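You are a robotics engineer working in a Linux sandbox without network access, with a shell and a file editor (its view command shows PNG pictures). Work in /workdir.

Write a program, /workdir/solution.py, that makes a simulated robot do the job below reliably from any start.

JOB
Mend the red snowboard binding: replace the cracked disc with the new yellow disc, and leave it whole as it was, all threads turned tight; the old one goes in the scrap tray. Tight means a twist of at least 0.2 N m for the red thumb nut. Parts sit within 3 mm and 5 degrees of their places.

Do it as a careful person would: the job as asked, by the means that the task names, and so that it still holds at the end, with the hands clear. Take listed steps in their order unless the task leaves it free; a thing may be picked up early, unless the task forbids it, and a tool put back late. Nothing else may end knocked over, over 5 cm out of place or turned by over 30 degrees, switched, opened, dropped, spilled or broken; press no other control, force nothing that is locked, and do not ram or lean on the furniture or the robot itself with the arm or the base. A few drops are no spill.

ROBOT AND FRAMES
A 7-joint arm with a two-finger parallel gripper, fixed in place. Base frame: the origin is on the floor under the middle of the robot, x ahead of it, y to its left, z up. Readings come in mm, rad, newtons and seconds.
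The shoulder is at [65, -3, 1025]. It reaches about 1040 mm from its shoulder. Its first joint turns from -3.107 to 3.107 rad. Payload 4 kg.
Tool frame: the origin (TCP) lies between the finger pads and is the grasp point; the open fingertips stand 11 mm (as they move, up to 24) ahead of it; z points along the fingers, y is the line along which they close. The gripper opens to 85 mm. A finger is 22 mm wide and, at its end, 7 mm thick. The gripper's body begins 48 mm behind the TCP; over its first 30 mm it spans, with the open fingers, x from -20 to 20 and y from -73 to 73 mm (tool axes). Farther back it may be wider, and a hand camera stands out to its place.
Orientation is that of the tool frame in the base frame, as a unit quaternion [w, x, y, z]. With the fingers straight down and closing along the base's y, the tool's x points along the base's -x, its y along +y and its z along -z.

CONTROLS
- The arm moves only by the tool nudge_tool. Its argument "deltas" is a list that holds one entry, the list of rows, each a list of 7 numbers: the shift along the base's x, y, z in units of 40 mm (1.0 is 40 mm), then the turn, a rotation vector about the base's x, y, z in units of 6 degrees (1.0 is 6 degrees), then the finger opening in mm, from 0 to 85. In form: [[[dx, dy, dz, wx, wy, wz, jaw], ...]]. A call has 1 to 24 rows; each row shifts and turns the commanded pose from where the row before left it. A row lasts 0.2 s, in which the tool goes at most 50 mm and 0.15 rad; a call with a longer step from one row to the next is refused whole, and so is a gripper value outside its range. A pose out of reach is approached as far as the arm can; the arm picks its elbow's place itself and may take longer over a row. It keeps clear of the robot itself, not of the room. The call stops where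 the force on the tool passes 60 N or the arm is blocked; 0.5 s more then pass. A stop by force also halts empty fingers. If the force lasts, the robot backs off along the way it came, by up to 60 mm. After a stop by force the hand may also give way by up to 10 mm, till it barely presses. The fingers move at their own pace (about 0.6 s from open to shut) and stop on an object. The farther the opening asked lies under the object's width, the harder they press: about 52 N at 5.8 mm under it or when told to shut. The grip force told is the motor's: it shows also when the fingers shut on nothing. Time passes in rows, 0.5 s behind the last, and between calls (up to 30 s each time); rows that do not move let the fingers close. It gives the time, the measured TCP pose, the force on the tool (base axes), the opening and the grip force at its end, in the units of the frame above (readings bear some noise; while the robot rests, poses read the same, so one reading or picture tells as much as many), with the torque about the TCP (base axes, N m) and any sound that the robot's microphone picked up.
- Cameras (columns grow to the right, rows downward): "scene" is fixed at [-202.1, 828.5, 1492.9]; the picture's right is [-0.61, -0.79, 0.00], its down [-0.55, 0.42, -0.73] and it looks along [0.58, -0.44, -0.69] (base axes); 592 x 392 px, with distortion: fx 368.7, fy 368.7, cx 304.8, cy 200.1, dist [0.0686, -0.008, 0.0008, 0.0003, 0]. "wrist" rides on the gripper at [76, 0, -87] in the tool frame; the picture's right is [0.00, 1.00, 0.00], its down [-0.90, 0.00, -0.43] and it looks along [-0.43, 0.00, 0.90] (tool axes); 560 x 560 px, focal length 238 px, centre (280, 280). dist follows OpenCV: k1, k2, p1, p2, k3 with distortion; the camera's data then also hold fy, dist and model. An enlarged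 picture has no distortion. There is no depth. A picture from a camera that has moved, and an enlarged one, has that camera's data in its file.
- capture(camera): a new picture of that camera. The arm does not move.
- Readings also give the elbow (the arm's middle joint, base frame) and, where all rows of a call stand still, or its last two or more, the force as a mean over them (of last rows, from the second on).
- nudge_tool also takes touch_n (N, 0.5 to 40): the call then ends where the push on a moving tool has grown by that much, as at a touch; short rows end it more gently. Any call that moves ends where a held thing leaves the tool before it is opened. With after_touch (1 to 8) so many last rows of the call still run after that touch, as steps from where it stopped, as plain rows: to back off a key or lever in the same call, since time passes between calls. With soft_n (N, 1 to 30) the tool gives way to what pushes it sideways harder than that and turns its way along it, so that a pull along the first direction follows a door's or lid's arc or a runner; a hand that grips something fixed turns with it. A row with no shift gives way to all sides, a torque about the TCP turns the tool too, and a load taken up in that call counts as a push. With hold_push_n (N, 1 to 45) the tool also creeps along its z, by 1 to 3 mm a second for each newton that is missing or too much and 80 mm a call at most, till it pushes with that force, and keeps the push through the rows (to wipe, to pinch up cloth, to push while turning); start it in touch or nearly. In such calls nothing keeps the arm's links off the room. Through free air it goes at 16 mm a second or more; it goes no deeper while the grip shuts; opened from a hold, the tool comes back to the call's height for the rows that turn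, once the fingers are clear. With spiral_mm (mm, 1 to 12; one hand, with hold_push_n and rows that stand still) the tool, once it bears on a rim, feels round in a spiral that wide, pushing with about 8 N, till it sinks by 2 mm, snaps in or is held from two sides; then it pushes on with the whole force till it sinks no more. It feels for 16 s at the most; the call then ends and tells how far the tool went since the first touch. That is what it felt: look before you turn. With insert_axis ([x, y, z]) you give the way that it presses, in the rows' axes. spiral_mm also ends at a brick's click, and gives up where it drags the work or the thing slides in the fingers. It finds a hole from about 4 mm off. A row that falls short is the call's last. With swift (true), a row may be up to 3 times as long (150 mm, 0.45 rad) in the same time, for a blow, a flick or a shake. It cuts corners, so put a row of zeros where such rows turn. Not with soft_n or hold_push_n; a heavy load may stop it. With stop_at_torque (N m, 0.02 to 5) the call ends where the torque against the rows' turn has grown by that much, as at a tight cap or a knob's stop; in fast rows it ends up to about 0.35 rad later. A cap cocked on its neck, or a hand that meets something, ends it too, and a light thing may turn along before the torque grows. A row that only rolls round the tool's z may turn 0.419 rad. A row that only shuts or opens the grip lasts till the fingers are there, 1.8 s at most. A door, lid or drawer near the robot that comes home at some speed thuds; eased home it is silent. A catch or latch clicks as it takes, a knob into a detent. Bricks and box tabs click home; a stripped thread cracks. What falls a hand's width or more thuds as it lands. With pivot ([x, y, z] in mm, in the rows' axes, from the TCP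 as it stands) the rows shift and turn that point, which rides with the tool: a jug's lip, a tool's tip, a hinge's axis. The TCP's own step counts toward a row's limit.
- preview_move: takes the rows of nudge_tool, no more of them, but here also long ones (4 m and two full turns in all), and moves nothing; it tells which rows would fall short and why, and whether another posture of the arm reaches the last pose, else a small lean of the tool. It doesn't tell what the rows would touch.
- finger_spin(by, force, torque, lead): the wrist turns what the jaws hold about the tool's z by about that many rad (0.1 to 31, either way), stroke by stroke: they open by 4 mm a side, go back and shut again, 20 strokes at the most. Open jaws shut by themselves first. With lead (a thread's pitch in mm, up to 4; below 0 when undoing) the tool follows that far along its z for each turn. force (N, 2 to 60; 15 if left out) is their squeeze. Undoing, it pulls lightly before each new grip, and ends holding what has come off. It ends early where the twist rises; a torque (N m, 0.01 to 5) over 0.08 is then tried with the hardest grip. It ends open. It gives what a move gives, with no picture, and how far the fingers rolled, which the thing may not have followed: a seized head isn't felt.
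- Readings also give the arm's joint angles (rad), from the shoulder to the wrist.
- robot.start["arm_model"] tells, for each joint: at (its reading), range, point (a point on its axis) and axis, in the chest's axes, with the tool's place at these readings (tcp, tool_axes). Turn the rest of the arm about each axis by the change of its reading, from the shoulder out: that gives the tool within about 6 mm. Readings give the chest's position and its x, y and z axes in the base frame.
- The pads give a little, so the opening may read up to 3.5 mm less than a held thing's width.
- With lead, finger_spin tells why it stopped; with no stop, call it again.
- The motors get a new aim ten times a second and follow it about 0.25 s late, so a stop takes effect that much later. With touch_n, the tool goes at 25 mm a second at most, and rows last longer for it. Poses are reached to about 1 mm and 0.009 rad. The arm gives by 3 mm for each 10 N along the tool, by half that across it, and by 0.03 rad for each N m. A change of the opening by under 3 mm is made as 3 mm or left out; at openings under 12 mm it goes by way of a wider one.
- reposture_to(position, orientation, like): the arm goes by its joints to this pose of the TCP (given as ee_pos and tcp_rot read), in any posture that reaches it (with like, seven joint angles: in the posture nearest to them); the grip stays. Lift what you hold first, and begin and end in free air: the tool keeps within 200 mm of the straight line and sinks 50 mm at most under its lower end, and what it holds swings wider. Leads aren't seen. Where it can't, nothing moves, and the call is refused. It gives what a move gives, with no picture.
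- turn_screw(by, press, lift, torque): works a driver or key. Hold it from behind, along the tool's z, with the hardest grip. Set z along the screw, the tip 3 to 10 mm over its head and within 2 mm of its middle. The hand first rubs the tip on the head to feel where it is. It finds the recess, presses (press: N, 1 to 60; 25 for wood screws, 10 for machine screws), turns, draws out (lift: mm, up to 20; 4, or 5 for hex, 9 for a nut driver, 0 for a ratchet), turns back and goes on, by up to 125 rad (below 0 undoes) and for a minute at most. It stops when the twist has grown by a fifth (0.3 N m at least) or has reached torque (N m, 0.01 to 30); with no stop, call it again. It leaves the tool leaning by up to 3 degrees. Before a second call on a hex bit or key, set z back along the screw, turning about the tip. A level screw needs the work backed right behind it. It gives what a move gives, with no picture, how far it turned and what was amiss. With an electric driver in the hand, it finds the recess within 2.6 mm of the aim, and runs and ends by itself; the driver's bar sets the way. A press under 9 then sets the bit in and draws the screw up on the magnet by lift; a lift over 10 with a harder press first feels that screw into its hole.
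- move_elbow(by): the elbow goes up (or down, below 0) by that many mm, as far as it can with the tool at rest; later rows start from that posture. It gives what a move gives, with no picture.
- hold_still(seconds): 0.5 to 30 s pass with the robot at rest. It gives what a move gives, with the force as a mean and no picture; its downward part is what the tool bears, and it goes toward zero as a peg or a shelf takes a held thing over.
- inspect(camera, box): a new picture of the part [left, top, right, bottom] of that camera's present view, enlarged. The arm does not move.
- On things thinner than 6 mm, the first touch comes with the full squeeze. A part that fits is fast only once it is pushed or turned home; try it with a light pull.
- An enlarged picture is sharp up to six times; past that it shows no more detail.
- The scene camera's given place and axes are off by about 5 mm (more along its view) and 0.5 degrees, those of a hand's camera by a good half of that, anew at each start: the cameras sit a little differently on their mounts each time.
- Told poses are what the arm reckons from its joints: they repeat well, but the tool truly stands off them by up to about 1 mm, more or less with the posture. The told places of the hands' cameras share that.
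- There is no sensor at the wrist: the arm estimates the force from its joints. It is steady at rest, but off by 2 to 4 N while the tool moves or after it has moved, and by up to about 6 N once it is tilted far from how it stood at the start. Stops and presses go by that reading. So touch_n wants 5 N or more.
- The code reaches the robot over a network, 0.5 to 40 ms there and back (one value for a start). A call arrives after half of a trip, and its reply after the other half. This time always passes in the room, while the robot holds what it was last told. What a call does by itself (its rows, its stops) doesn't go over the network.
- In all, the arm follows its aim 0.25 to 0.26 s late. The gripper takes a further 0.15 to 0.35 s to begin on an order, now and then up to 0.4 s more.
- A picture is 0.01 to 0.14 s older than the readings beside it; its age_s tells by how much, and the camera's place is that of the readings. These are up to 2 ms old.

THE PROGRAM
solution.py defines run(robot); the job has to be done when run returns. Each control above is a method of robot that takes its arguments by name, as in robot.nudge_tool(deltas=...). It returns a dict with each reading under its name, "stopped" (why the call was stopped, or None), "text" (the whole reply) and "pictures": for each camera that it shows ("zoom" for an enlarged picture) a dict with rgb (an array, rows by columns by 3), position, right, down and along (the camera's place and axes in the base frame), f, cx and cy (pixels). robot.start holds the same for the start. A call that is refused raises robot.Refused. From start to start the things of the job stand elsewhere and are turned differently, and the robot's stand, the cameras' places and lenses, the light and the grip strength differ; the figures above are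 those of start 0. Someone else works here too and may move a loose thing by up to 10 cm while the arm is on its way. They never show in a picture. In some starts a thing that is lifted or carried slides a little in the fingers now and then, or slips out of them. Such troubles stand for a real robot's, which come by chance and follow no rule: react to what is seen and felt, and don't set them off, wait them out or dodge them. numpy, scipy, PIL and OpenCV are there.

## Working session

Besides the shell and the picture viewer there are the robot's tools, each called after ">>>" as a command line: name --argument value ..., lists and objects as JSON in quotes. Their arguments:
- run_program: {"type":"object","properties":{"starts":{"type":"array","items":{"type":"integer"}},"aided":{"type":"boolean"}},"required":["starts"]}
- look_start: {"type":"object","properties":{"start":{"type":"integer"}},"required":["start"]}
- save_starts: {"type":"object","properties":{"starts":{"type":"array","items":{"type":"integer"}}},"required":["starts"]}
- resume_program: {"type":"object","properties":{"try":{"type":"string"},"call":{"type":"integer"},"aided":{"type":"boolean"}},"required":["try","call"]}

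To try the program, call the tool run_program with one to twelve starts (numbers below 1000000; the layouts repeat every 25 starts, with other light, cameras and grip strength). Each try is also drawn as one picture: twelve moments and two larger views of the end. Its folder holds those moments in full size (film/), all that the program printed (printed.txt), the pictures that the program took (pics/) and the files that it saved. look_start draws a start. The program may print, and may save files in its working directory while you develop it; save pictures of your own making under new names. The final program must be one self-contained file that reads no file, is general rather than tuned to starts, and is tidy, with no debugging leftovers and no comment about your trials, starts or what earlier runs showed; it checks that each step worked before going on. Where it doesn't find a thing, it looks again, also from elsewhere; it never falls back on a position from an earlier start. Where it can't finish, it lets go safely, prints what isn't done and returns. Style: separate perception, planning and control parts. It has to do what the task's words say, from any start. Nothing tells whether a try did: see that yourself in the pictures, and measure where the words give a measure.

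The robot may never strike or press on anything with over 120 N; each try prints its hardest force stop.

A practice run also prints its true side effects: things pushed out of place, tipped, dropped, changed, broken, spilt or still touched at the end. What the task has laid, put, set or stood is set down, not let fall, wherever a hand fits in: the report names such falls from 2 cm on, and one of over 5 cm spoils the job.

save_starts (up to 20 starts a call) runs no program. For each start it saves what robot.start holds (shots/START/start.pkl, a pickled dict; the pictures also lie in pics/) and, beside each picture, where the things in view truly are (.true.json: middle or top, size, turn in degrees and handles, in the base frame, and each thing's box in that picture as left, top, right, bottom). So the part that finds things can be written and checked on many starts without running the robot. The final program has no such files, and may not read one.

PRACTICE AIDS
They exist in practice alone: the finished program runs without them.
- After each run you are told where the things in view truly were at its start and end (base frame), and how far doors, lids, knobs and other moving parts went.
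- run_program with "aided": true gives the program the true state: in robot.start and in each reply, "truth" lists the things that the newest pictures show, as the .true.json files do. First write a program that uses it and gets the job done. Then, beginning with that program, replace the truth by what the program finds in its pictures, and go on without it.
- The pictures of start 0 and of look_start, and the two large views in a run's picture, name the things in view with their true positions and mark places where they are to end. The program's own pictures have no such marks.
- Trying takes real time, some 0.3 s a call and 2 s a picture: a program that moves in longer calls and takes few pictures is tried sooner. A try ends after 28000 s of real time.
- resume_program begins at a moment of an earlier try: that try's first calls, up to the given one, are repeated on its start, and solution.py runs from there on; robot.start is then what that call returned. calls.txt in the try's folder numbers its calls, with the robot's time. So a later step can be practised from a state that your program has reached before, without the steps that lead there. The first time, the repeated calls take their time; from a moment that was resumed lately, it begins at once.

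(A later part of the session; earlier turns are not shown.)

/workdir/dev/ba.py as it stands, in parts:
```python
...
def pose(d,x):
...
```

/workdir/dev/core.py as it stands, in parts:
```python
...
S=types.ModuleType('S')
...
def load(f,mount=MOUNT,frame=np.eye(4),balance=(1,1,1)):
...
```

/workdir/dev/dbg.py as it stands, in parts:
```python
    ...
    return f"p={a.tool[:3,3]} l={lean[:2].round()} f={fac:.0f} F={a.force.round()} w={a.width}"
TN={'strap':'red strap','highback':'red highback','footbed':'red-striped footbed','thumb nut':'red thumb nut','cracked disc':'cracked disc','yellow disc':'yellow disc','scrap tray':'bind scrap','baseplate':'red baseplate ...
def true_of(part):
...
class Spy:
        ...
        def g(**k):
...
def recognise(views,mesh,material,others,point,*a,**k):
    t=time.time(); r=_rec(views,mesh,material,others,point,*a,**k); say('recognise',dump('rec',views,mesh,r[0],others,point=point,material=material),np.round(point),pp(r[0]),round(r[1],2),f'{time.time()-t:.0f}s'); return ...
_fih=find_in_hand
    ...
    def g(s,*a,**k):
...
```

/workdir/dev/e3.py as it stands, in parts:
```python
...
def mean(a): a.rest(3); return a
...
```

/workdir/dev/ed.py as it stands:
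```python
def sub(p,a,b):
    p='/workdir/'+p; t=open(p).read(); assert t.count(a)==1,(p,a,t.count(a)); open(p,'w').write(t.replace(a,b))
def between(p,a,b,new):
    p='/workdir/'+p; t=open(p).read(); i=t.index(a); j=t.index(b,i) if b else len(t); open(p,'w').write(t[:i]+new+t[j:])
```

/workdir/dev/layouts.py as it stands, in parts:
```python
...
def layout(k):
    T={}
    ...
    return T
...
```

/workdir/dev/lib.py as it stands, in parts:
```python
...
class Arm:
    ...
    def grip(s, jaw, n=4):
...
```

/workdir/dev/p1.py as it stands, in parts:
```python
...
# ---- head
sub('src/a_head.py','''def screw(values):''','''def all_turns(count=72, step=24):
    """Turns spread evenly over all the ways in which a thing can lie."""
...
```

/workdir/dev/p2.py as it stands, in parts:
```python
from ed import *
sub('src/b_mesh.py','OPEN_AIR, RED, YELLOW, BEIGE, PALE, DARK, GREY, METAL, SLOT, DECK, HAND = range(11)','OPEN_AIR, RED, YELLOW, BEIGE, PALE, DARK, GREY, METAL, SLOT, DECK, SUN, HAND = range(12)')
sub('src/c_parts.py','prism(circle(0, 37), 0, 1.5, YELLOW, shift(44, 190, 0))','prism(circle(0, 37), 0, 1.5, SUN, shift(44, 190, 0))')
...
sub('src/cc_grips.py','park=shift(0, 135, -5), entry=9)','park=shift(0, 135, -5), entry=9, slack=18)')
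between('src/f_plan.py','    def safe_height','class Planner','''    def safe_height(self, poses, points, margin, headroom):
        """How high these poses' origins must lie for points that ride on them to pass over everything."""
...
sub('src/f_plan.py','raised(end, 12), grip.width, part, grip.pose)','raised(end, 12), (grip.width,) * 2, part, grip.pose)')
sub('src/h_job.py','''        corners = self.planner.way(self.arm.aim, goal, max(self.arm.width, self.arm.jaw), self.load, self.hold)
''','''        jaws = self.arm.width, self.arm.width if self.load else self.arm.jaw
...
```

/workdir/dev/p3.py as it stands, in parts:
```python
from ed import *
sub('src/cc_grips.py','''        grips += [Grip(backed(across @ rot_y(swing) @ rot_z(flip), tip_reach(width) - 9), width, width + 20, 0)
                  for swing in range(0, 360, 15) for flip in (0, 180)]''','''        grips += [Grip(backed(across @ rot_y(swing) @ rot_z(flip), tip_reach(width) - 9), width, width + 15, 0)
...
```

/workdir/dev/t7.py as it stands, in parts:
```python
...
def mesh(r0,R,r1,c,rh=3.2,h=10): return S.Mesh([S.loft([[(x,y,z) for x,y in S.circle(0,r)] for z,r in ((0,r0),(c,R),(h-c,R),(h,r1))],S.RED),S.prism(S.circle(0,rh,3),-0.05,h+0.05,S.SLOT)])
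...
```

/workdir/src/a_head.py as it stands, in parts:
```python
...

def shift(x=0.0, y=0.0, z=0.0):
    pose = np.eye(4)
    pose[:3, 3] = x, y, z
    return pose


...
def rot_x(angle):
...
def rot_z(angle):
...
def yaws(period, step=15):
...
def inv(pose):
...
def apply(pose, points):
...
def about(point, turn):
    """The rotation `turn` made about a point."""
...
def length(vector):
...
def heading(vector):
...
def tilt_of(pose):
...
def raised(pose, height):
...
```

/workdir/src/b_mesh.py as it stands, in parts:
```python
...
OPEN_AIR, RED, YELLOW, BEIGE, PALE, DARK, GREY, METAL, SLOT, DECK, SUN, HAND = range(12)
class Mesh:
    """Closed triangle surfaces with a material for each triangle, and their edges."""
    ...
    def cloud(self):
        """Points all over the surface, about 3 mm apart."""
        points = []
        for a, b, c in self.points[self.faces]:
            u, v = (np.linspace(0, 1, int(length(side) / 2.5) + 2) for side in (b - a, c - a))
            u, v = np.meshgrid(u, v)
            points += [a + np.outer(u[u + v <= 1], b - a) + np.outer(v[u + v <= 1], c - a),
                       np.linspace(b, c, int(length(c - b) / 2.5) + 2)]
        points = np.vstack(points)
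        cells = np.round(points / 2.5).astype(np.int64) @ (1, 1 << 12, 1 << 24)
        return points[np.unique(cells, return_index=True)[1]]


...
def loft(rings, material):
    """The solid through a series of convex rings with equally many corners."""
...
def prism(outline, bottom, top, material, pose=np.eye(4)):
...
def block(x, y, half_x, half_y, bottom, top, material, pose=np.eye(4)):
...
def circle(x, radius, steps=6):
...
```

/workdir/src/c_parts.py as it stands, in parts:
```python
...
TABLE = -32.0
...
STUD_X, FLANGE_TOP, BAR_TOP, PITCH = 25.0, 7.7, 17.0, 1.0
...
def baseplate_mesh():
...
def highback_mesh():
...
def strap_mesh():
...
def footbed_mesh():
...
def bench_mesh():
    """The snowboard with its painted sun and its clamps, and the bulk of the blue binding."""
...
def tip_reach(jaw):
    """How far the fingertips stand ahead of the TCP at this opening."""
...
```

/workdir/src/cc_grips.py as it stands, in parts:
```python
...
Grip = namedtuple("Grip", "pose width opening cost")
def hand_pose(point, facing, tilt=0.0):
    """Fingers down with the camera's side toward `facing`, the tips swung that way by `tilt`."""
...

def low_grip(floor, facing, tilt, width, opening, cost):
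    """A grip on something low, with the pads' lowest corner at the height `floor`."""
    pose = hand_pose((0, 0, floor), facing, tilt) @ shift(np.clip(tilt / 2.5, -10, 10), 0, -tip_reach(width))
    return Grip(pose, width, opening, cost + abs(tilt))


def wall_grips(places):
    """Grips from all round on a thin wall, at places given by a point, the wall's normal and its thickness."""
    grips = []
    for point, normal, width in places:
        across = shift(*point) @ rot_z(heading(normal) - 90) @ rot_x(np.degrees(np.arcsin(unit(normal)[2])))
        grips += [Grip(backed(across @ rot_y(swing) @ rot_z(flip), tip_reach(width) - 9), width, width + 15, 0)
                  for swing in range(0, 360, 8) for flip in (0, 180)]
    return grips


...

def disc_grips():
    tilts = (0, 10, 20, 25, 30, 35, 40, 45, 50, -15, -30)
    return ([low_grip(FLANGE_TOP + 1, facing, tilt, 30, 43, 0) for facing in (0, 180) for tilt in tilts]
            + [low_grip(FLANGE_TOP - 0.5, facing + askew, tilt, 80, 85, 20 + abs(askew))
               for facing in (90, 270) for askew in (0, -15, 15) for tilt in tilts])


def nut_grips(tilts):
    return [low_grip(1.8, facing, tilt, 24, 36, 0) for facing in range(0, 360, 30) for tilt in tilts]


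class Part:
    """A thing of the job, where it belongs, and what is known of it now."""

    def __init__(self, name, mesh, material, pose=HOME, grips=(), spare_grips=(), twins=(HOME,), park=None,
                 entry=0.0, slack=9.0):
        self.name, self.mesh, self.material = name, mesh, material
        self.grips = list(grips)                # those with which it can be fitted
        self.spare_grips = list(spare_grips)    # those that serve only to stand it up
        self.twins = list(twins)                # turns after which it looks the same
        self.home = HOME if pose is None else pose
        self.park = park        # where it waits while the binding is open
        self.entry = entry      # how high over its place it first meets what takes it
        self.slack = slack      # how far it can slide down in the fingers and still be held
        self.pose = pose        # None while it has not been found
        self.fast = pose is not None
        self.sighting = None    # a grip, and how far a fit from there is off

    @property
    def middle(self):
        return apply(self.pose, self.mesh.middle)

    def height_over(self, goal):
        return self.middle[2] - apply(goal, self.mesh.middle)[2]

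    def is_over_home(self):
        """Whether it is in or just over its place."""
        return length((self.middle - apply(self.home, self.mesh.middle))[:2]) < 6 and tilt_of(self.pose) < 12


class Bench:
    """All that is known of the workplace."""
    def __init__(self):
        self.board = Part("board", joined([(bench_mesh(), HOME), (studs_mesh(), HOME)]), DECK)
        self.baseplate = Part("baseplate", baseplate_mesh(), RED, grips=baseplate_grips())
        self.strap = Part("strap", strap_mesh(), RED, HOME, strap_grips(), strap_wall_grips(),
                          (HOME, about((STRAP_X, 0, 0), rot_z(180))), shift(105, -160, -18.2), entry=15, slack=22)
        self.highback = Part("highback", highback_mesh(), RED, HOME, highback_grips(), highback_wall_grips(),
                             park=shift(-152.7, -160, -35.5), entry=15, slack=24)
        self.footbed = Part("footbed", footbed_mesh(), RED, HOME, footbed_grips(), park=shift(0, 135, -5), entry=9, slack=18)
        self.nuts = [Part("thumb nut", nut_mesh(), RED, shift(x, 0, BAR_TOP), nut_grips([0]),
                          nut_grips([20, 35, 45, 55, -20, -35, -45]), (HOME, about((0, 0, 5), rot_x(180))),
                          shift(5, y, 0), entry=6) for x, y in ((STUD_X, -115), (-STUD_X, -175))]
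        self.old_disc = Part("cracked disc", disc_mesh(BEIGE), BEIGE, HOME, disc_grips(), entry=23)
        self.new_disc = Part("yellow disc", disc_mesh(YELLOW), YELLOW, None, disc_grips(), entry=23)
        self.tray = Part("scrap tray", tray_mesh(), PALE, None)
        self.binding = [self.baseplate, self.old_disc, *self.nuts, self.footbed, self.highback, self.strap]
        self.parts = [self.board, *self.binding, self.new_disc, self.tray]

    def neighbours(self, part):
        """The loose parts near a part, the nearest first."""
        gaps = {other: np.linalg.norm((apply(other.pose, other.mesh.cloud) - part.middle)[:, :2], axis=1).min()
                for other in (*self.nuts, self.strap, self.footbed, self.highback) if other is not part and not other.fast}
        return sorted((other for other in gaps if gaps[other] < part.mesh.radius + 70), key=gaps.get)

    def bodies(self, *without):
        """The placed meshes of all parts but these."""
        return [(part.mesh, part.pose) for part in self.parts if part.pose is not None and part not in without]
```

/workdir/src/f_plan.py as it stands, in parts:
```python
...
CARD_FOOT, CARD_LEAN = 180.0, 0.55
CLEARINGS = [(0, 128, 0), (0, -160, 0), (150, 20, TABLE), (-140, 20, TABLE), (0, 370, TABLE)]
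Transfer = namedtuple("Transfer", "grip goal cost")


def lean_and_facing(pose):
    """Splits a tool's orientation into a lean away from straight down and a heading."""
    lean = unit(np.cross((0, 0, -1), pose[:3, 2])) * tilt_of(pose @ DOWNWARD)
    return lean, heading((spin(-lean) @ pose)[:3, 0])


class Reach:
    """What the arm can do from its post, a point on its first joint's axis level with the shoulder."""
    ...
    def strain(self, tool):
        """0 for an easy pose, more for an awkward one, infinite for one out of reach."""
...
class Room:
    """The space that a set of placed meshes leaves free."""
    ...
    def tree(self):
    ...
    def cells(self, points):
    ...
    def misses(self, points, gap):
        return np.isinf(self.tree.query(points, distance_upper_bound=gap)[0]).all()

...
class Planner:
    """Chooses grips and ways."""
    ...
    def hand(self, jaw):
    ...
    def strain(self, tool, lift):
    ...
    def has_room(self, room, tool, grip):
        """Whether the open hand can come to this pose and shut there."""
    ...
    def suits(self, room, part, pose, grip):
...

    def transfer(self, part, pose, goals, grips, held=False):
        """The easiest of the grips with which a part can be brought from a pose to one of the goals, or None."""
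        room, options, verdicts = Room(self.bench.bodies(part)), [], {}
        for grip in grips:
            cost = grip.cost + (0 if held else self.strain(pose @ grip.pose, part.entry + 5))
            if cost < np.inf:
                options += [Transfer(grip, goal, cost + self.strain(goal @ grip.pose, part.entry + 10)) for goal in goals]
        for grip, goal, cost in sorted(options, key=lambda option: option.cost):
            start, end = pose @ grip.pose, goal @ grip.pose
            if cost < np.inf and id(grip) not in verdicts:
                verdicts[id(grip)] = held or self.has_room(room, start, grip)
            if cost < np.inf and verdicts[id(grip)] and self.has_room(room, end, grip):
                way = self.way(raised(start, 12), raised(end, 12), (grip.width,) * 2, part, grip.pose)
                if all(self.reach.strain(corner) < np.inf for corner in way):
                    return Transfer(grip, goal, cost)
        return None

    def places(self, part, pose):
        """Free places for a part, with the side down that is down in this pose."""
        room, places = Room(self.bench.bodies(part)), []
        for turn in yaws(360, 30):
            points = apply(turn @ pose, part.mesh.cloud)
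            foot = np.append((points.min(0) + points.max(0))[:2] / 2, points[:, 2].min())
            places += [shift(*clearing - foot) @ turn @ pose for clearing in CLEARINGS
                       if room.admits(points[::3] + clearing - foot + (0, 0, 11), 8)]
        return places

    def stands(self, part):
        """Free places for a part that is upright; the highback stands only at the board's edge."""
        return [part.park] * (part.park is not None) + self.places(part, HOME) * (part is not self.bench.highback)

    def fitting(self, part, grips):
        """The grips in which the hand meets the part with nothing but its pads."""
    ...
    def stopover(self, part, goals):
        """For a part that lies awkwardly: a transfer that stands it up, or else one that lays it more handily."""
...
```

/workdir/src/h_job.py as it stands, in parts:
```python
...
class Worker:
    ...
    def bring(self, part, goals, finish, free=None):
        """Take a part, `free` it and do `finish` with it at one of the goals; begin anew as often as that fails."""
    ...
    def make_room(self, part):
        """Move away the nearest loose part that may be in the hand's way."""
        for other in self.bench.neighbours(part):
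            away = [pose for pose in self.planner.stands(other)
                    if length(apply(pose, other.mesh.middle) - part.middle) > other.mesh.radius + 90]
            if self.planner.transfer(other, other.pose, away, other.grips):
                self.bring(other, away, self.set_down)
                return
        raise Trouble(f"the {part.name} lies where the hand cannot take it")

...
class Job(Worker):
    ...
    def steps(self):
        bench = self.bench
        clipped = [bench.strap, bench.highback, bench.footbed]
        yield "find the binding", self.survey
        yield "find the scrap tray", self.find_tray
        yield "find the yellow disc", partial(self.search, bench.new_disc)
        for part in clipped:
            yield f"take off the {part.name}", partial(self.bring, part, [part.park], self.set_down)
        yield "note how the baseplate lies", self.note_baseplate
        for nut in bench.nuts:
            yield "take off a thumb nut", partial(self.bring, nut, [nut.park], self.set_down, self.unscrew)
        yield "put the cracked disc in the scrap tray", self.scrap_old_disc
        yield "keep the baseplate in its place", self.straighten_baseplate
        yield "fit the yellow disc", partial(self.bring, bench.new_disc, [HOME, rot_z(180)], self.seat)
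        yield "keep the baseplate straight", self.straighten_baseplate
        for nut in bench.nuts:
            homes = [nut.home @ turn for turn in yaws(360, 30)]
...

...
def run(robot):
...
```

```bash
cd /workdir/dev; python3 - <<'P'
from ed import *
between('src/c_parts.py','def bench_mesh():','def tip_reach','''def bench_mesh():
    """The snowboard with its painted sun, its clamps and the blue binding."""
    nose = np.array([(0, 0, 98.5), (160, 0, 100), (345, 0, 110), (380, 5, 109), (410, 14, 98), (435, 24, 68), (452, 36, 15)])
    sections = np.vstack([nose[:0:-1] * (-1, 1, 1), nose]) - (160, 0, 0)
    solids = [loft([[(-x, y, z - 10), (x, y, z - 10), (x, y, z), (-x, y, z)] for y, z, x in sections], DECK),
              prism(circle(0, 37), 0, 1.5, SUN, shift(44, 190, 0))]
    solids += [(points - (0, 320, 0), faces, DECK) for mesh in (baseplate_mesh(), footbed_mesh(), highback_mesh(), strap_mesh())
               for points, faces, _ in mesh.solids]
    return Mesh(solids + [block(x, y, 16, 18, TABLE, 12, DECK) for x in (-116, 116) for y in (141, -461)])


''')
P
cat > t13.py <<'P'
# moved loose things: does the planner get them to their goals?
from core import *
import time
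POSTS=[[-523,28],[-622,-72],[-455,-80],[-572,-122],[-522,78],[-622,-23],[-472,-72],[-573,-23]]
rng=np.random.default_rng(int(sys.argv[1])); name=sys.argv[2]
class W(S.Job):
    def __init__(s,b,P): s.bench,s.planner,s.log=b,P,[]
    def take(s,part,t): s.load=part; s.t=t; s.log.append(f"{part.name[:5]}:{S.tilt_of(part.pose@t.grip.pose@S.DOWNWARD):.0f}->{S.apply(t.goal,part.mesh.middle)[:2].round().astype(int)}"); return True
    def lift(s,p): p.fast=False; return True
    def set_down(s,g): s.load.pose=g; return True
    def click_home(s,g): s.load.pose=g; s.load.fast=True; return True
def slide(b,p):
    room=S.Room(b.bodies(p)); z0=S.apply(p.pose,p.mesh.points)[:,2].min()
    room.points=room.points[(room.points[:,2]>z0+2.5)]
    for _ in range(200):
        a=rng.uniform(0,2*np.pi); d=np.array([np.cos(a),np.sin(a),0]); L=rng.uniform(40,100); turn=rng.uniform(-90,90); best=None
        for u in np.arange(2,L,2):
            q=S.shift(*d*u)@S.about(p.middle,S.rot_z(turn*u/100))@p.pose; c=S.apply(q,p.mesh.cloud[::2]); m=S.apply(q,p.mesh.middle)
            if not room.misses(c,6) or (z0>-10 and abs(m[0])>88) or not -130<m[0]<230: break
            best=q,u
        if best and best[1]>30: return best[0]
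bad=0; N=int(sys.argv[3]); kinds={}
for trial in range(N):
    post=np.array(POSTS[trial%8]+[254.]); b=S.Bench(); P=S.Planner(b,S.Reach(post))
    b.new_disc.pose=S.HOME; b.tray.pose=S.shift(-70,400,-32)@S.rot_z(90); b.old_disc.pose=b.tray.pose@S.shift(0,0,3.5)
    for q in (b.strap,b.highback,b.footbed,*b.nuts): q.pose=q.park; q.fast=False
    order=[*b.nuts,b.footbed,b.highback,b.strap]
    p=b.nuts[rng.integers(2)] if name=='nut' else getattr(b,name)
    if name=='new_disc':
        from layouts import layout
        while 1:
            T=layout(int(rng.integers(13)))
            if 'yellow disc' in T and 'bind scrap' in T: break
        bp=T['red baseplate']; yaw=bp['yaw']+90
        s=np.array(T['red highback']['centre'][:2])-bp['centre'][:2]; yaw+=180*round((S.heading(s)-yaw)/180)
        F=S.shift(*bp['centre'][:2],772)@S.rot_z(yaw)@S.shift(-4.2,0,0); post=P.reach.post=S.apply(S.inv(F),(60,0,1025)); y=T['yellow disc']; tr=T['bind scrap']
        p.pose=S.shift(*S.apply(S.inv(F),y['centre'])[:2],-32.5)@S.rot_z(y['yaw']+90-yaw); b.tray.pose=S.shift(*S.apply(S.inv(F),tr['top'])[:2],-32)@S.rot_z(tr['yaw']-yaw); b.old_disc.pose=b.tray.pose@S.shift(0,0,3.5)
    else:
        for q in order[:order.index(p)]: q.pose=q.home; q.fast=True
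    q=slide(b,p)
    if q is None: print('stuck'); continue
    p.pose=q; at=p.middle.round(); w=W(b,P); t=time.time()
    goals=[p.home@t for t in S.yaws(360,30)] if name=='nut' else [S.HOME,S.rot_z(180)] if name=='new_disc' else [p.home]
    try: w.bring(p,goals,w.click_home); ok=True
    except S.Trouble as e: ok=False; bad+=1
    kinds[len(w.log)]=kinds.get(len(w.log),0)+1
    if not ok or len(w.log)>int(sys.argv[4]): print('ok ' if ok else 'BAD',post[:2].round(),at[:2],round(S.heading(q[:3,0])),' '.join(w.log),f'{time.time()-t:.0f}s',flush=True)
print(name,'bad',bad,'of',N,kinds)
P
(timeout 560 python3 t13.py 1 nut 48 2 > /tmp/a.txt 2>&1 &) ; timeout 560 python3 t13.py 2 new_disc 48 2; sleep 5; cat /tmp/a.txt
```

```text
BAD [-622.  -23.] [224. 280.] -29  1s
BAD [-572.  -73.] [162. 491.] -94  1s
BAD [-572.  -73.] [200. 459.] -22  0s
BAD [-622.  -72.] [100. 278.] 175  1s
new_disc bad 4 of 48 {1: 44, 0: 4}
BAD [-455.  -80.] [ -33. -127.] 18 thumb:0->[150  20] 27s
```

```bash
sleep 240; cat /tmp/a.txt
```

```text
BAD [-455.  -80.] [ -33. -127.] 18 thumb:0->[150  20] 27s
BAD [-572. -122.] [ -47. -128.] 28 thumb:0->[-140   20] 14s
BAD [-622.  -23.] [ 14. -84.] 14 strap:15->[-140   20] 11s
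BAD [-472.  -72.] [ -57. -109.] 52 thumb:0->[150  20] 20s
BAD [-523.   28.] [ -42. -161.] 13 thumb:0->[150  20] 19s
BAD [-572. -122.] [ -40. -145.] 33 thumb:0->[-140   20] 17s
BAD [-522.   78.] [ -43. -178.] -30  14s
BAD [-523.   28.] [ -0. -79.] 9 strap:0->[150  20] 19s
BAD [-622.  -72.] [ 12. -82.] 19 strap:0->[-140   20] 11s
BAD [-572. -122.] [ -43. -150.] -46  12s
```

```bash
cd /workdir/dev; pkill -f t13.py; cat > t14.py <<'P'
from core import *
import time
b=S.Bench(); post=np.array([-523,28,254.]); P=S.Planner(b,S.Reach(post))
b.new_disc.pose=S.HOME; b.tray.pose=S.shift(-70,400,-32)@S.rot_z(90); b.old_disc.pose=b.tray.pose@S.shift(0,0,3.5)
for q in (b.strap,b.highback,b.footbed,*b.nuts): q.pose=q.park; q.fast=False
p=b.nuts[1]; b.nuts[0].pose=b.nuts[0].home
print(len(p.spare_grips),len(P.fitting(p,p.spare_grips)))
room=S.Room(b.bodies(p))
for xy in [(14,-84),(0,-79),(-33,-127),(-42,-161),(-57,-109),(-31,-228),(40,-230)]:
    pose=S.shift(*xy); t=time.time()
    ok=[(round(S.lean_and_facing(g.pose)[1]),round(S.tilt_of(g.pose@S.DOWNWARD)),round(P.strain(pose@g.pose,11),1)) for g in p.grips+p.spare_grips if P.has_room(room,pose@g.pose,g)]
    print(xy,ok,f'{time.time()-t:.1f}')
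P
python3 t14.py
```

```text
84 84
(14, -84) [] 0.4
(0, -79) [] 0.4
(-33, -127) [(60, 35, 1.0), (-120, 35, 2.0)] 0.4
(-42, -161) [(180, 35, inf)] 0.4
(-57, -109) [] 0.4
(-31, -228) [] 0.4
(40, -230) [] 0.4
```

```bash
cd /workdir/dev; python3 - <<'P'
from ed import *
sub('src/b_mesh.py','for a, b, c in self.points[self.faces]:','for a, b, c in self.points[self.faces[self.materials != SUN]]:')
sub('src/c_parts.py','prism(circle(0, 37), 0, 1.5, SUN, shift(44, 190, 0))]','prism(circle(0, 38), -1, 0.3, SUN, shift(44, 190, 3.5) @ rot_x(5.3))]')
sub('src/cc_grips.py','park=shift(0, 135, -5)','park=shift(0, 160, -5)')
sub('src/cc_grips.py','''                          shift(5, y, 0), entry=6) for x, y in ((STUD_X, -115), (-STUD_X, -175))]''','''                          shift(1.3 * x, 96, 0) @ rot_z(90), entry=6) for x in (STUD_X, -STUD_X)]''')
sub('src/cc_grips.py','''    return [low_grip(1.8, facing, tilt, 24, 36, 0) for facing in range(0, 360, 30) for tilt in tilts]''','''    return [low_grip(1.8, facing, tilt, 24, 34, 0) for facing in range(0, 360, 15) for tilt in tilts]''')
sub('src/cc_grips.py','nut_grips([20, 35, 45, 55, -20, -35, -45])','nut_grips([12, 24, 36, 50, -12, -24, -40])')
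sub('dev/t13.py','''            if not room.misses(c,6) or (z0>-10 and abs(m[0])>88) or not -130<m[0]<230: break
            best=q,u''','''            if not room.misses(c,6) or (z0>-10 and (abs(m[0])>88 or m[1]>200)) or not -130<m[0]<230:
                if hop: continue
                break
            best=q,u''')
sub('dev/t13.py','best=None\n','best=None; hop=rng.random()<.5\n')
sub('dev/t13.py',"room.points=room.points[(room.points[:,2]>z0+2.5)]","room.points=room.points[(room.points[:,2]>z0+2.5)]; room.points=np.vstack([room.points]+[room.points[room.points[:,2]<z0+40]*(1,1,0)+(0,0,z0+5)]*(name=='nut'))")
P
(timeout 560 python3 t13.py 1 nut 40 1 > /tmp/a.txt 2>&1 &) ; timeout 560 python3 t13.py 2 nut 40 1; sleep 5; cat /tmp/a.txt
```

```text
ok  [-622.  -72.] [88. 68.] 112 thumb:24->[-140   20] thumb:0->[25  0] 10s
ok  [-572. -122.] [  4. 115.] 70 thumb:24->[-140   20] thumb:0->[25  0] 10s
BAD [-522.   78.] [10. 78.] 96  31s
BAD [-622.  -72.] [ 84. 112.] 77  20s
ok  [-455.  -80.] [ 16. 115.] 96 thumb:24->[150  20] thumb:0->[-25   0] 14s
BAD [-573.  -23.] [-6. 78.] 106 thumb:0->[-140   20] 44s
ok  [-523.   28.] [ -1. 102.] 108 thumb:36->[-140   20] thumb:0->[25  0] 13s
BAD [-622.  -72.] [14. 83.] 60  25s
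BAD [-522.   78.] [11. 80.] 84  27s
BAD [-622.  -23.] [12. 83.] 59  24s
BAD [-472.  -72.] [ 81. 114.] 123  31s
ok  [-573.  -23.] [ -4. 115.] 66 thumb:24->[-140   20] thumb:0->[-25   0] 10s
ok  [-622.  -72.] [86. 95.] 61 thumb:24->[-140   20] thumb:0->[25  0] 9s
BAD [-472.  -72.] [-3. 78.] 105 thumb:0->[-140   20] 56s
ok  [-573.  -23.] [  4. 115.] 88 thumb:24->[-140   20] thumb:0->[25  0] 9s
ok  [-622.  -72.] [11. 88.] 85 thumb:24->[-140   20] thumb:0->[-25   0] 11s
BAD [-455.  -80.] [ 3. 78.] 59  32s
ok  [-572. -122.] [ -1. 115.] 112 thumb:24->[-140   20] thumb:0->[25  0] 10s
BAD [-622.  -23.] [11. 81.] 54  24s
BAD [-472.  -72.] [10. 79.] 108  31s
BAD [-573.  -23.] [11. 81.] 126  27s
nut bad 12 of 40 {1: 21, 2: 9, 0: 10}
ok  [-455.  -80.] [-1. 99.] 118 thumb:24->[150  20] thumb:0->[25  0] 16s
ok  [-622.  -23.] [  1. 115.] 115 thumb:24->[-140   20] thumb:0->[-25   0] 11s
BAD [-573.  -23.] [ 3. 78.] 104 thumb:0->[   0 -160] 44s
ok  [-523.   28.] [79. 69.] 90 thumb:24->[150  20] thumb:0->[25  0] 14s
ok  [-622.  -72.] [-1. 98.] 68 thumb:24->[-140   20] thumb:0->[25  0] 9s
ok  [-522.   78.] [16. 84.] 115 thumb:24->[150  20] thumb:0->[-25   0] 13s
BAD [-622.  -23.] [-5. 78.] 124 thumb:0->[-140   20] 37s
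ok  [-622.  -72.] [87. 84.] 135 thumb:24->[-140   20] thumb:0->[25  0] 10s
ok  [-455.  -80.] [ 10. 114.] 72 thumb:24->[150  20] thumb:0->[-25   0] 14s
BAD [-522.   78.] [ -2. 105.] 61  28s
ok  [-472.  -72.] [  7. 114.] 72 thumb:24->[150  20] thumb:0->[-25   0] 14s
ok  [-523.   28.] [ 22. 115.] 123 thumb:24->[150  20] thumb:0->[-25   0] 13s
ok  [-622.  -72.] [87. 84.] 124 thumb:24->[-140   20] thumb:0->[25  0] 10s
BAD [-455.  -80.] [ -1. 101.] 83  29s
ok  [-522.   78.] [ 27. 115.] 83 thumb:24->[150  20] thumb:0->[-25   0] 15s
ok  [-622.  -23.] [ -3. 115.] 112 thumb:24->[-140   20] thumb:0->[25  0] 11s
BAD [-472.  -72.] [-5. 83.] 54 thumb:0->[150  20] 55s
ok  [-573.  -23.] [  0. 115.] 73 thumb:36->[-140   20] thumb:0->[-25   0] 12s
ok  [-523.   28.] [ -2. 115.] 79 thumb:24->[150  20] thumb:0->[-25   0] 15s
BAD [-622.  -72.] [ -6. 112.] 90  25s
ok  [-572. -122.] [ -4. 114.] 91 thumb:36->[-140   20] thumb:0->[-25   0] 10s
BAD [-622.  -23.] [11. 82.] 62  25s
BAD [-472.  -72.] [-1. 96.] 66  30s
```

```bash
cd /workdir/dev; pkill -f t13.py; python3 - <<'P'
from ed import *
between('src/cc_grips.py','def nut_grips(','class Part','''def nut_grips(leans):
    """Grips from all round; a lean is a tilt, and how far the fingers are drawn back from the nut's middle."""
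    return [Grip(shift(*apply(rot_z(facing), (-back, 0, 0))) @ grip.pose, 24, 34, grip.cost + 2 * abs(back))
            for facing in range(0, 360, 15) for tilt, back in leans for grip in [low_grip(1.8, facing, tilt, 24, 34, 0)]]


''')
sub('src/cc_grips.py','nut_grips([0]),','nut_grips([(0, 0), (0, 6), (0, -6)]),')
sub('src/cc_grips.py','nut_grips([12, 24, 36, 50, -12, -24, -40])','nut_grips([(12, 10), (-12, -10), (24, 9), (-24, -9), (36, 5), (-36, -5), (50, 2)])')
between('src/f_plan.py','    def transfer(','    def places(','''    def transfer(self, part, pose, goals, grips, held=False):
        """The easiest of the grips with which a part can be brought from a pose to one of the goals, or None."""
        room, options = Room(self.bench.bodies(part)), []
        for grip in grips:
            if held or self.suits(room, part, pose, grip):
                cost = grip.cost + (0 if held else self.strain(pose @ grip.pose, part.entry + 10))
                options += [Transfer(grip, goal, cost + self.strain(goal @ grip.pose, part.entry + 10)) for goal in goals]
        for grip, goal, cost in sorted(options, key=lambda option: option.cost):
            if cost < np.inf and self.has_room(room, goal @ grip.pose, grip):
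                way = self.way(raised(pose @ grip.pose, 12), raised(goal @ grip.pose, 12), (grip.width,) * 2, part, grip.pose)
                if all(self.reach.strain(corner) < np.inf for corner in way):
                    return Transfer(grip, goal, cost)
        return None

''')
sub('dev/t13.py',"    for q in (b.strap,b.highback,b.footbed,*b.nuts): q.pose","""    if len(sys.argv)>5:
        b.footbed.park=S.shift(0,135,-5)
        for q,xy in zip(b.nuts,eval(sys.argv[5])): q.park=S.shift(*xy)
    for q in (b.strap,b.highback,b.footbed,*b.nuts): q.pose""")
P
(timeout 570 python3 t13.py 1 nut 40 2 '[(5,-115),(5,-175)]' > /tmp/a.txt 2>&1 &) ; timeout 570 python3 t13.py 2 nut 40 2; sleep 5; cat /tmp/a.txt
```

```text
BAD [-622.  -72.] [88. 68.] 112  28s
BAD [-573.  -23.] [-6. 78.] 106 thumb:0->[-140   20] 193s
BAD [-472.  -72.] [-3. 78.] 105 thumb:0->[-140   20] 88s
BAD [-455.  -80.] [ 3. 78.] 59  40s
BAD [-622.  -72.] [ -38. -153.] -8  29s
BAD [-455.  -80.] [ -7. -81.] -24 strap:0->[150  20] thumb:0->[-140   20] 114s
BAD [-622.  -23.] [ -1. -80.] 30 strap:15->[-140   20] 42s
BAD [-622.  -72.] [ -39. -178.] 20  32s
BAD [-622.  -23.] [  -7. -238.] -25 strap:15->[-140   20] 58s
```

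```bash
cd /workdir/dev; pkill -f t13.py; cat > t14.py <<'P'
from core import *
import time
b=S.Bench(); post=np.array([-573,-23,254.]); P=S.Planner(b,S.Reach(post))
b.new_disc.pose=S.HOME; b.tray.pose=S.shift(-70,400,-32)@S.rot_z(90); b.old_disc.pose=b.tray.pose@S.shift(0,0,3.5)
for q in (b.strap,b.highback,b.footbed,*b.nuts): q.pose=q.park; q.fast=False
p=b.nuts[1]; b.nuts[0].pose=b.nuts[0].home
room=S.Room(b.bodies(p))
for xy in [(-6,78),(3,78),(88,68),(-1,-80),(-7,-238),(-38,-153)]:
    pose=S.shift(*xy); t=time.time(); out=[]
    for g in p.grips+p.spare_grips:
        T=pose@g.pose; H=P.hand(g.opening); d=room.tree.query(S.apply(T,H),distance_upper_bound=1.5)[0]; hit=H[d<1.5]
        if P.strain(T,11)<np.inf: out.append((len(hit),round(S.lean_and_facing(g.pose)[1]),round(S.tilt_of(g.pose@S.DOWNWARD)),g.cost,hit.mean(0).round().tolist() if len(hit) else None,S.apply(T,hit).mean(0).round().tolist() if len(hit) else None))
    print(xy,*sorted(out,key=lambda o:o[0])[:3],sep='\n   ')
P
python3 t14.py
```

```text
(-6, 78)
   (2, 90, 12, 32, [11.0, 4.0, 24.0], [-2.0, 94.0, 1.0])
   (2, 90, 24, 42, [-11.0, -19.0, 21.0], [-25.0, 69.0, 13.0])
   (2, -90, 12, 32, [-11.0, -4.0, 24.0], [-2.0, 94.0, 1.0])
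(3, 78)
   (1, 90, 12, 32, [11.0, 21.0, 24.0], [24.0, 94.0, 1.0])
   (1, -90, 12, 32, [-11.0, -21.0, 24.0], [24.0, 94.0, 1.0])
   (3, 90, 24, 42, [-11.0, -9.0, 24.0], [-6.0, 69.0, 11.0])
(88, 68)
   (0, 30, 0, 12, None, None)
   (0, 45, 0, 0, None, None)
   (0, 45, 0, 12, None, None)
(-1, -80)
   (0, 90, 0, 12, None, None)
   (4, -90, 0, 12, [74.0, 46.0, -74.0], [-47.0, -160.0, 100.0])
   (7, 75, 12, 32, [6.0, -24.0, 8.0], [-25.0, -76.0, 20.0])
(-7, -238)
   (0, -90, 0, 12, None, None)
   (7, -75, 12, 32, [-23.0, 6.0, -22.0], [-22.0, -203.0, 43.0])
   (8, 90, 0, 12, [67.0, -43.0, -73.0], [-50.0, -165.0, 99.0])
(-38, -153)
   (0, 0, 12, 32, None, None)
   (0, -165, 24, 42, None, None)
   (0, -150, 24, 42, None, None)
```

```bash
cd /workdir/dev; python3 - <<'P'
from ed import *
between('src/cc_grips.py','def low_grip(','def wall_grips','''def low_grip(floor, facing, tilt, width, opening, cost=0, back=0):
    """A grip on something low, drawn `back` from its middle, with the pads' lowest corner at the height `floor`."""
    pose = hand_pose((0, 0, 0), facing, tilt) @ shift(np.clip(tilt / 2.5, -10, 10) - back, 0, -tip_reach(width))
    lowest = apply(pose, [(x, 0, tip_reach(width)) for x in (-11, 11)])[:, 2].min()
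    return Grip(raised(pose, floor - lowest), width, opening, cost + abs(tilt) + 2 * abs(back))


''')
between('src/cc_grips.py','def disc_grips(','class Part','''def disc_grips(tilts=(0, 10, 20, 25, 30, 35, 40, 45, 50, -15, -30)):
    return ([low_grip(FLANGE_TOP + 0.6, facing, tilt, 30, 43) for facing in (0, 180) for tilt in tilts]
            + [low_grip(FLANGE_TOP - 0.9, facing + askew, tilt, 80, 85, 20 + abs(askew))
               for facing in (90, 270) for askew in (0, -15, 15) for tilt in tilts])


def nut_grips(leans):
    return [low_grip(1.8, facing, tilt, 24, 34, back=back) for facing in range(0, 360, 10) for tilt, back in leans]


''')
sub('src/cc_grips.py','HOME, disc_grips(), entry=23','HOME, disc_grips(), disc_grips((56, 62, 68)), entry=23')
sub('src/cc_grips.py','None, disc_grips(), entry=23','None, disc_grips(), disc_grips((56, 62, 68)), entry=23')
between('src/f_plan.py','    def transfer(','    def places(','''    def can_carry(self, room, part, pose, goal, grip):
        """Whether a part held in this grip can be carried from a pose to a goal and let go there."""
        return self.has_room(room, goal @ grip.pose, grip) and all(self.reach.strain(corner) < np.inf for corner in self.way(
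            raised(pose @ grip.pose, 12), raised(goal @ grip.pose, 12), (grip.width,) * 2, part, grip.pose))

    def transfer(self, part, pose, goals, grips, held=False):
        """The easiest of the grips with which a part can be brought from a pose to one of the goals, or None."""
        room, best, lift = Room(self.bench.bodies(part)), Transfer(None, None, np.inf), part.entry + 10
        firsts = [grip.cost + (0 if held else self.strain(pose @ grip.pose, lift)) for grip in grips]
        for first, grip in ranked(firsts, grips):
            if first < best.cost - 1 and (held or self.has_room(room, pose @ grip.pose, grip)):
                for cost, goal in ranked([first + self.strain(goal @ grip.pose, lift) for goal in goals], goals):
                    if cost < best.cost and self.can_carry(room, part, pose, goal, grip):
                        best = Transfer(grip, goal, cost)
        return best if best.grip else None

''')
sub('src/f_plan.py','''def lean_and_facing(pose):''','''def ranked(costs, things):
    return sorted(zip(costs, things), key=lambda pair: pair[0])


def lean_and_facing(pose):''')
sub('src/f_plan.py','''        return np.isinf(self.tree.query(points, distance_upper_bound=gap)[0]).all()''','''        return all(np.isinf(self.tree.query(some, distance_upper_bound=gap)[0]).all() for some in (points[::20], points))''')
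P
python3 t3.py | tail -13 | cut -c1-220
(timeout 500 python3 t13.py 1 nut 40 2 '[(5,-115),(5,-175)]' > /tmp/a.txt 2>&1 &) ; timeout 500 python3 t13.py 2 nut 40 2; sleep 5; cat /tmp/a.txt
```

```text
0 [-523.   28.] ['stra 3 z38', 'high 3 z40', 'foot 0 z46', 'thum 1 z25', 'thum 1 z25', 'crac 0 z44', 'yell 32 z32', 'thum 1 z25', 'thum 1 z25', 'foot 0 z46', 'high 3 z40', 'stra 3 z38'] 1.9
1 [-472.  -72.] ['stra 3 z38', 'high 3 z40', 'foot 1 z46', 'thum 1 z25', 'thum 1 z25', 'crac 10 z45', 'yell 32 z32', 'thum 1 z25', 'thum 1 z25', 'foot 1 z46', 'high 3 z40', 'stra 3 z38'] 1.8
2 [-472.  -72.] ['stra 3 z38', 'high 3 z40', 'foot 1 z46', 'thum 1 z25', 'thum 1 z25', 'crac 0 z44', 'yell 28 z32', 'thum 1 z25', 'thum 1 z25', 'foot 1 z46', 'high 3 z40', 'stra 3 z38'] 1.8
3 [-455.  -80.] ['stra 3 z38', 'high 3 z40', 'foot 1 z46', 'thum 1 z25', 'thum 1 z25', 'crac 0 z44', 'yell 44 z43', 'thum 1 z25', 'thum 1 z25', 'foot 1 z46', 'high 3 z40', 'stra 3 z38'] 1.8
4 [-522.   78.] ['stra 4 z38', 'high 3 z40', 'foot 0 z46', 'thum 1 z25', 'thum 1 z25', 'crac 0 z44', 'yell 13 z32', 'thum 1 z25', 'thum 1 z25', 'foot 0 z46', 'high 3 z40', 'stra 4 z38'] 1.8
5 [-572. -122.] ['stra 3 z38', 'high 3 z40', 'foot 1 z46', 'thum 1 z25', 'thum 1 z25', 'crac 10 z45', 'yell 56 z41', 'thum 1 z25', 'thum 1 z25', 'foot 1 z46', 'high 3 z40', 'stra 3 z38'] 1.9
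6 [-622.  -23.] ['stra 20 z38', 'high 8 z40', 'foot 0 z46', 'thum 1 z25', 'thum 1 z25', 'crac 10 z45', 'yell 53 z32', 'thum 1 z25', 'thum 1 z25', 'foot 0 z46', 'high 8 z40', 'stra 20 z38'] 2.2
7 [-573.  -23.] ['stra 3 z38', 'high 3 z40', 'foot 0 z46', 'thum 1 z25', 'thum 1 z25', 'crac 0 z44', 'yell 36 z32', 'thum 1 z25', 'thum 1 z25', 'foot 0 z46', 'high 3 z40', 'stra 3 z38'] 1.8
8 [-573.  -23.] ['stra 3 z38', 'high 3 z40', 'foot 0 z46', 'thum 1 z25', 'thum 1 z25', 'crac 0 z44', 'yell 22 z41', 'thum 1 z25', 'thum 1 z25', 'foot 0 z46', 'high 3 z40', 'stra 3 z38'] 1.7
9 [-472.  -72.] ['stra 3 z38', 'high 3 z40', 'foot 1 z46', 'thum 1 z25', 'thum 1 z25', 'crac 0 z44', 'yell 22 z32', 'thum 1 z25', 'thum 1 z25', 'foot 1 z46', 'high 3 z40', 'stra 3 z38'] 1.8
10 [-572.  -73.] ['stra 3 z38', 'high 3 z40', 'foot 0 z46', 'thum 1 z25', 'thum 1 z25', 'crac 0 z44', 'yell 29 z32', 'thum 1 z25', 'thum 1 z25', 'foot 0 z46', 'high 3 z40', 'stra 3 z38'] 1.8
11 [-622.  -72.] ['stra 7 z38', 'high 5 z40', 'foot 0 z46', 'thum 1 z25', 'thum 1 z25', 'crac 10 z45', 'yell 31 z42', 'thum 1 z25', 'thum 1 z25', 'foot 0 z46', 'high 5 z40', 'stra 7 z38'] 1.8
12 [-572.  -73.] ['stra 3 z38', 'high 3 z40', 'foot 0 z46', 'thum 1 z25', 'thum 1 z25', 'crac 0 z44', 'yell 59 z33', 'thum 1 z25', 'thum 1 z25', 'foot 0 z46', 'high 3 z40', 'stra 3 z38'] 1.8
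BAD [-622.  -72.] [88. 68.] 112  19s
ok  [-573.  -23.] [-6. 78.] 106 thumb:0->[-140   20] thumb:12->[   0 -160] thumb:0->[25  0] 235s
ok  [-472.  -72.] [-3. 78.] 105 thumb:0->[150  20] thumb:12->[-140   20] thumb:0->[25  0] 34s
ok  [-455.  -80.] [ -7. -81.] -24 strap:0->[150  20] thumb:50->[-140   20] thumb:0->[25  0] 25s
BAD [-622.  -23.] [  -7. -238.] -25 strap:15->[-140   20] 44s
```

```bash
cd /workdir/dev; pkill -f t13.py; cat > t14.py <<'P'
from core import *
import time, cProfile, pstats
b=S.Bench(); post=np.array([-622,-72,254.]); P=S.Planner(b,S.Reach(post))
b.new_disc.pose=S.HOME; b.tray.pose=S.shift(-70,400,-32)@S.rot_z(90); b.old_disc.pose=b.tray.pose@S.shift(0,0,3.5)
for q in (b.strap,b.highback,b.footbed,*b.nuts): q.pose=q.park; q.fast=False
p=b.nuts[1]; b.nuts[0].pose=b.nuts[0].home
room=S.Room(b.bodies(p))
for xy in [(88,68)]:
    pose=S.shift(*xy); t=time.time(); out=[]
    for g in p.grips+p.spare_grips:
        T=pose@g.pose; H=P.hand(g.opening); d=room.tree.query(S.apply(T,H),distance_upper_bound=1.5)[0]; hit=H[d<1.5]
        if P.strain(T,16)<np.inf: out.append((len(hit),round(S.lean_and_facing(g.pose)[1]),round(S.tilt_of(g.pose@S.DOWNWARD)),g.cost,hit.mean(0).round().tolist() if len(hit) else None,S.apply(T,hit).mean(0).round().tolist() if len(hit) else None))
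    print(xy,*sorted(out,key=lambda o:o[0])[:6],sep='\n   ')
p.pose=S.shift(88,68)
cProfile.run("r=P.stopover(p,[p.home@t for t in S.yaws(360,30)])",'/tmp/prof'); print(r); pstats.Stats('/tmp/prof').sort_stats('cumtime').print_stats(14)
P
python3 t14.py | cut -c1-150
```

```text
(88, 68)
   (2, 20, 36, 46, [-10.0, 24.0, 20.0], [90.0, 43.0, 5.0])
   (3, 30, 24, 42, [-11.0, 21.0, 23.0], [90.0, 45.0, 3.0])
   (3, -150, 24, 42, [11.0, -21.0, 23.0], [90.0, 45.0, 3.0])
   (4, 20, 24, 42, [-9.0, 21.0, 23.0], [87.0, 46.0, 4.0])
   (4, 40, 12, 32, [-14.0, -11.0, -0.0], [62.0, 61.0, 25.0])
   (5, 10, 50, 54, [-10.0, 23.0, 21.0], [88.0, 45.0, 5.0])
None
Mon Dec 28 23:13:47 2026    /tmp/prof

         5423913 function calls (5421339 primitive calls) in 15.332 seconds

   Ordered by: cumulative time
   List reduced from 209 to 14 due to restriction <14>

   ncalls  tottime  percall  cumtime  percall filename:lineno(function)
        1    0.000    0.000   15.332   15.332 {built-in method builtins.exec}
        1    0.001    0.001   15.332   15.332 <string>:1(<module>)
        1    0.013    0.013   15.331   15.331 S:1072(stopover)
6274/3750    0.008    0.000   10.470    0.003 {built-in method builtins.all}
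     5373    0.015    0.000    9.963    0.002 S:967(misses)
    14726    8.791    0.001    9.941    0.001 S:968(<genexpr>)
     2729    0.008    0.000    9.355    0.003 S:1027(has_room)
     1292    0.002    0.000    8.865    0.007 {built-in method builtins.any}
     4439    0.022    0.000    8.859    0.002 S:1032(suits)
     4365    0.011    0.000    8.610    0.002 S:964(admits)
     2693    0.004    0.000    7.219    0.003 S:1079(<genexpr>)
       40    0.016    0.000    4.766    0.119 S:1040(transfer)
     9815    0.018    0.000    3.758    0.000 S:1021(strain)
    20938    0.278    0.000    3.708    0.000 S:905(strain)
```

```bash
cd /workdir/dev; python3 - <<'P'
from ed import *
between('src/f_plan.py','    def admits(','        needed = [-np.inf]','''    def skyline(self, margin):
        """For each cell, the height of the highest thing within the margin."""
        return cv2.dilate(self.heights, np.ones((2 * int(margin / self.CELL) + 1,) * 2, np.uint8))

    def admits(self, points, gap):
        return points[:, 2].min() > TABLE + gap and self.misses(points, gap)

    def misses(self, points, gap):
        low = points[points[:, 2] < self.skyline(gap + self.CELL)[self.cells(points)] + gap]
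        return np.isinf(self.tree.query(low, distance_upper_bound=gap)[0]).all()

    def safe_height(self, poses, points, margin, headroom):
        """How high these poses' origins must lie for points that ride on them to pass over everything."""
        heights = self.skyline(margin)
''')
P
python3 t14.py | cut -c1-150 | sed -n 9,30p
cat > t15.py <<'P'
# map: where can a nut be taken at all (any grip), with the parts parked?
from core import *
import time
post=np.array(eval(sys.argv[1])+[254.])
b=S.Bench(); P=S.Planner(b,S.Reach(post)); b.footbed.park=S.shift(0,135,-5)
b.new_disc.pose=S.HOME; b.tray.pose=S.shift(-70,400,-32)@S.rot_z(90); b.old_disc.pose=b.tray.pose@S.shift(0,0,3.5)
for q in (b.strap,b.highback,b.footbed,*b.nuts): q.pose=q.park; q.fast=False
for n in sys.argv[2:]: getattr(b,n).pose=None
p=b.nuts[1]; b.nuts[0].pose=b.nuts[0].home
room=S.Room(b.bodies(p)); obst=S.Room(b.bodies(p)); obst.points=obst.points[(obst.points[:,2]>2.5)&(obst.points[:,2]<40)]*(1,1,0)
G=sorted(p.grips+p.spare_grips,key=lambda g:g.cost); t=time.time()
for x in range(90,-91,-10):
    row=''
    for y in range(-60,-261,-6):
        if obst.tree.query((x,y,0))[0]<17: row+='#'; continue
        g=next((g for g in G if P.suits(room,p,S.shift(x,y),g)),None)
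        row+='X' if g is None else '.' if g.cost==0 else 'o' if g.cost==12 else 't'
    print(f'{x:4d}',row,flush=True)
print(time.time()-t)
P
(python3 t15.py '[-622,-23]' > /tmp/a.txt &); python3 t15.py '[-523,28]' > /tmp/b.txt; sleep 15; paste /tmp/a.txt /tmp/b.txt
```

```text
Mon Dec 28 23:14:14 2026    /tmp/prof

         5346833 function calls (5346783 primitive calls) in 8.295 seconds

   Ordered by: cumulative time
   List reduced from 209 to 14 due to restriction <14>

   ncalls  tottime  percall  cumtime  percall filename:lineno(function)
        1    0.000    0.000    8.295    8.295 {built-in method builtins.exec}
        1    0.001    0.001    8.295    8.295 <string>:1(<module>)
        1    0.003    0.003    8.294    8.294 S:1077(stopover)
     1292    0.002    0.000    3.923    0.003 {built-in method builtins.any}
     4439    0.016    0.000    3.918    0.001 S:1037(suits)
       40    0.014    0.000    3.759    0.094 S:1045(transfer)
     2729    0.007    0.000    3.663    0.001 S:1032(has_room)
     9815    0.016    0.000    3.587    0.000 S:1026(strain)
    20938    0.260    0.000    3.540    0.000 S:905(strain)
     5373    0.834    0.000    3.348    0.001 S:971(misses)
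     4365    0.008    0.000    3.088    0.001 S:968(admits)
     2693    0.003    0.000    3.084    0.001 S:1084(<genexpr>)
    33539    0.043    0.000    2.648    0.000 S:901(twist)
    33589    0.204    0.000    2.402    0.000 S:886(lean_and_facing)
  90 #XXX######XXXXXXXXXXXXXX######XXX#	  90 #tto######XXXXXXXXXXXXXX######XXX#
  80 ##XX#######XXXXXXXXXXXX########X##	  80 ##XX#######XXXXXXXXXXXX########X##
  70 ###X#######XXXXXXXXXXXX###########	  70 ###X#######XXXXXXXXXXXX###########
  60 ###########XXXXXXXXXXXX###########	  60 ###########XXXXXXXXXXXX###########
  50 ##########XttttttttttttX##########	  50 ##########XttttttttttttX##########
  40 #####XXXttttttttttttttttXXXXXX####	  40 #####XXXttttttttttttttttXXXXXX####
  30 #####XXXt.oooootttttoooottXXXX####	  30 #####XXXt.oooootttttoooottXXXX####
  20 #####ttoo................oXXXX####	  20 #####ttoo................oXXXX####
  10 ###XXo....................ooXXX###	  10 ###XXo....................ooXXX###
   0 ###Xo........................ot###	   0 ###Xo........................ot###
 -10 ####o........................o####	 -10 ####o........................o####
 -20 #####o.......................o####	 -20 #####o.......................o####
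 -30 #####......ooottttttoooo.....o####	 -30 #####......ooottttttoooo.....o####
 -40 #####...otttttt####tttttoo....####	 -40 #####...otttttt####tttttoo....####
 -50 #####..ott###############too..####	 -50 #####..ott###############too..####
 -60 ####..o####################Xo.####	 -60 ####..o####################Xo.####
 -70 ###..o#######################...##	 -70 ###..o#######################...##
 -80 #....#########################...#	 -80 #....#########################...#
 -90 ....########tttttttttt########....	 -90 ....########tttttttttt########....
37.7605185508728	49.216662883758545
```

```bash
cd /workdir/dev; python3 - <<'P'
from ed import *
sub('src/cc_grips.py','park=shift(0, 160, -5)','park=shift(0, 135, -5)')
sub('src/cc_grips.py','''                          shift(1.3 * x, 96, 0) @ rot_z(90), entry=6) for x in (STUD_X, -STUD_X)]''','''                          shift(0, y, 0), entry=6) for x, y in ((STUD_X, -120), (-STUD_X, -185))]''')
sub('src/f_plan.py','''CLEARINGS = [(0, 128, 0), (0, -160, 0), (150, 20, TABLE), (-140, 20, TABLE), (0, 370, TABLE)]
''','''BOARD_SIDE, TABLE_SIDE = 97.0, 160.0    # how far from the middle line things may be set down
CLEARINGS = ([(x, y, 0) for x, y in ((0, 135), (0, -160), (-15, -120), (-15, -200), (65, -160), (60, 110))]
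             + [(x, y, TABLE) for x, y in ((132, 20), (-132, 20), (132, -160), (-80, 345), (20, 360), (110, 335))])
''')
between('src/f_plan.py','    def places(','    def stands(','''    def places(self, part, pose):
        """Free places for a part, with the side down that is down in this pose."""
        room, places = Room(self.bench.bodies(part)), []
        for turn in yaws(360, 30):
            points = apply(turn @ pose, part.mesh.cloud[::3])
            foot = np.append((points.min(0) + points.max(0))[:2] / 2, apply(pose, part.mesh.points)[:, 2].min())
            for clearing in CLEARINGS:
                placed = points + clearing - foot
                if (np.abs(placed[:, 0]).max() < (TABLE_SIDE if clearing[2] else BOARD_SIDE)
                        and room.admits(placed + (0, 0, 11), 8)):
                    places.append(shift(*clearing - foot) @ turn @ pose)
        return places

''')
between('src/cc_grips.py','    def neighbours(','    def bodies(','''    def neighbours(self, part):
        """The loose parts near a part, the nearest first."""
        loose = [other for other in (*self.nuts, self.strap, self.footbed) if other is not part and not other.fast]
        gaps = [other.gap(part.middle, other.pose) for other in loose]
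        return [other for gap, other in ranked(gaps, loose) if gap < part.mesh.radius + 70]

''')
sub('src/cc_grips.py','''    def is_over_home(self):''','''    def gap(self, point, pose):
        """How near to a point the part comes in this pose, seen from above."""
        return np.linalg.norm((apply(pose, self.mesh.cloud) - point)[:, :2], axis=1).min()

    def is_over_home(self):''')
sub('src/f_plan.py','''def ranked(costs, things):
    return sorted(zip(costs, things), key=lambda pair: pair[0])


''','')
sub('src/a_head.py','''def shift(x=0.0''','''def ranked(costs, things):
    return sorted(zip(costs, things), key=lambda pair: pair[0])


def shift(x=0.0''')
sub('src/h_job.py','''            away = [pose for pose in self.planner.stands(other)
                    if length(apply(pose, other.mesh.middle) - part.middle) > other.mesh.radius + 90]
''','''            away = [pose for pose in self.planner.stands(other) if other.gap(part.middle, pose) > part.mesh.radius + 75]
''')
P
(timeout 560 python3 t13.py 1 nut 60 2 > /tmp/a.txt 2>&1 &) ; timeout 560 python3 t13.py 2 nut 60 2; sleep 5; cat /tmp/a.txt
```

```text
ok  [-622.  -72.] [  -5. -154.] -27 strap:0->[  0 135] thumb:12->[ -15 -120] thumb:0->[25  0] 37s
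```

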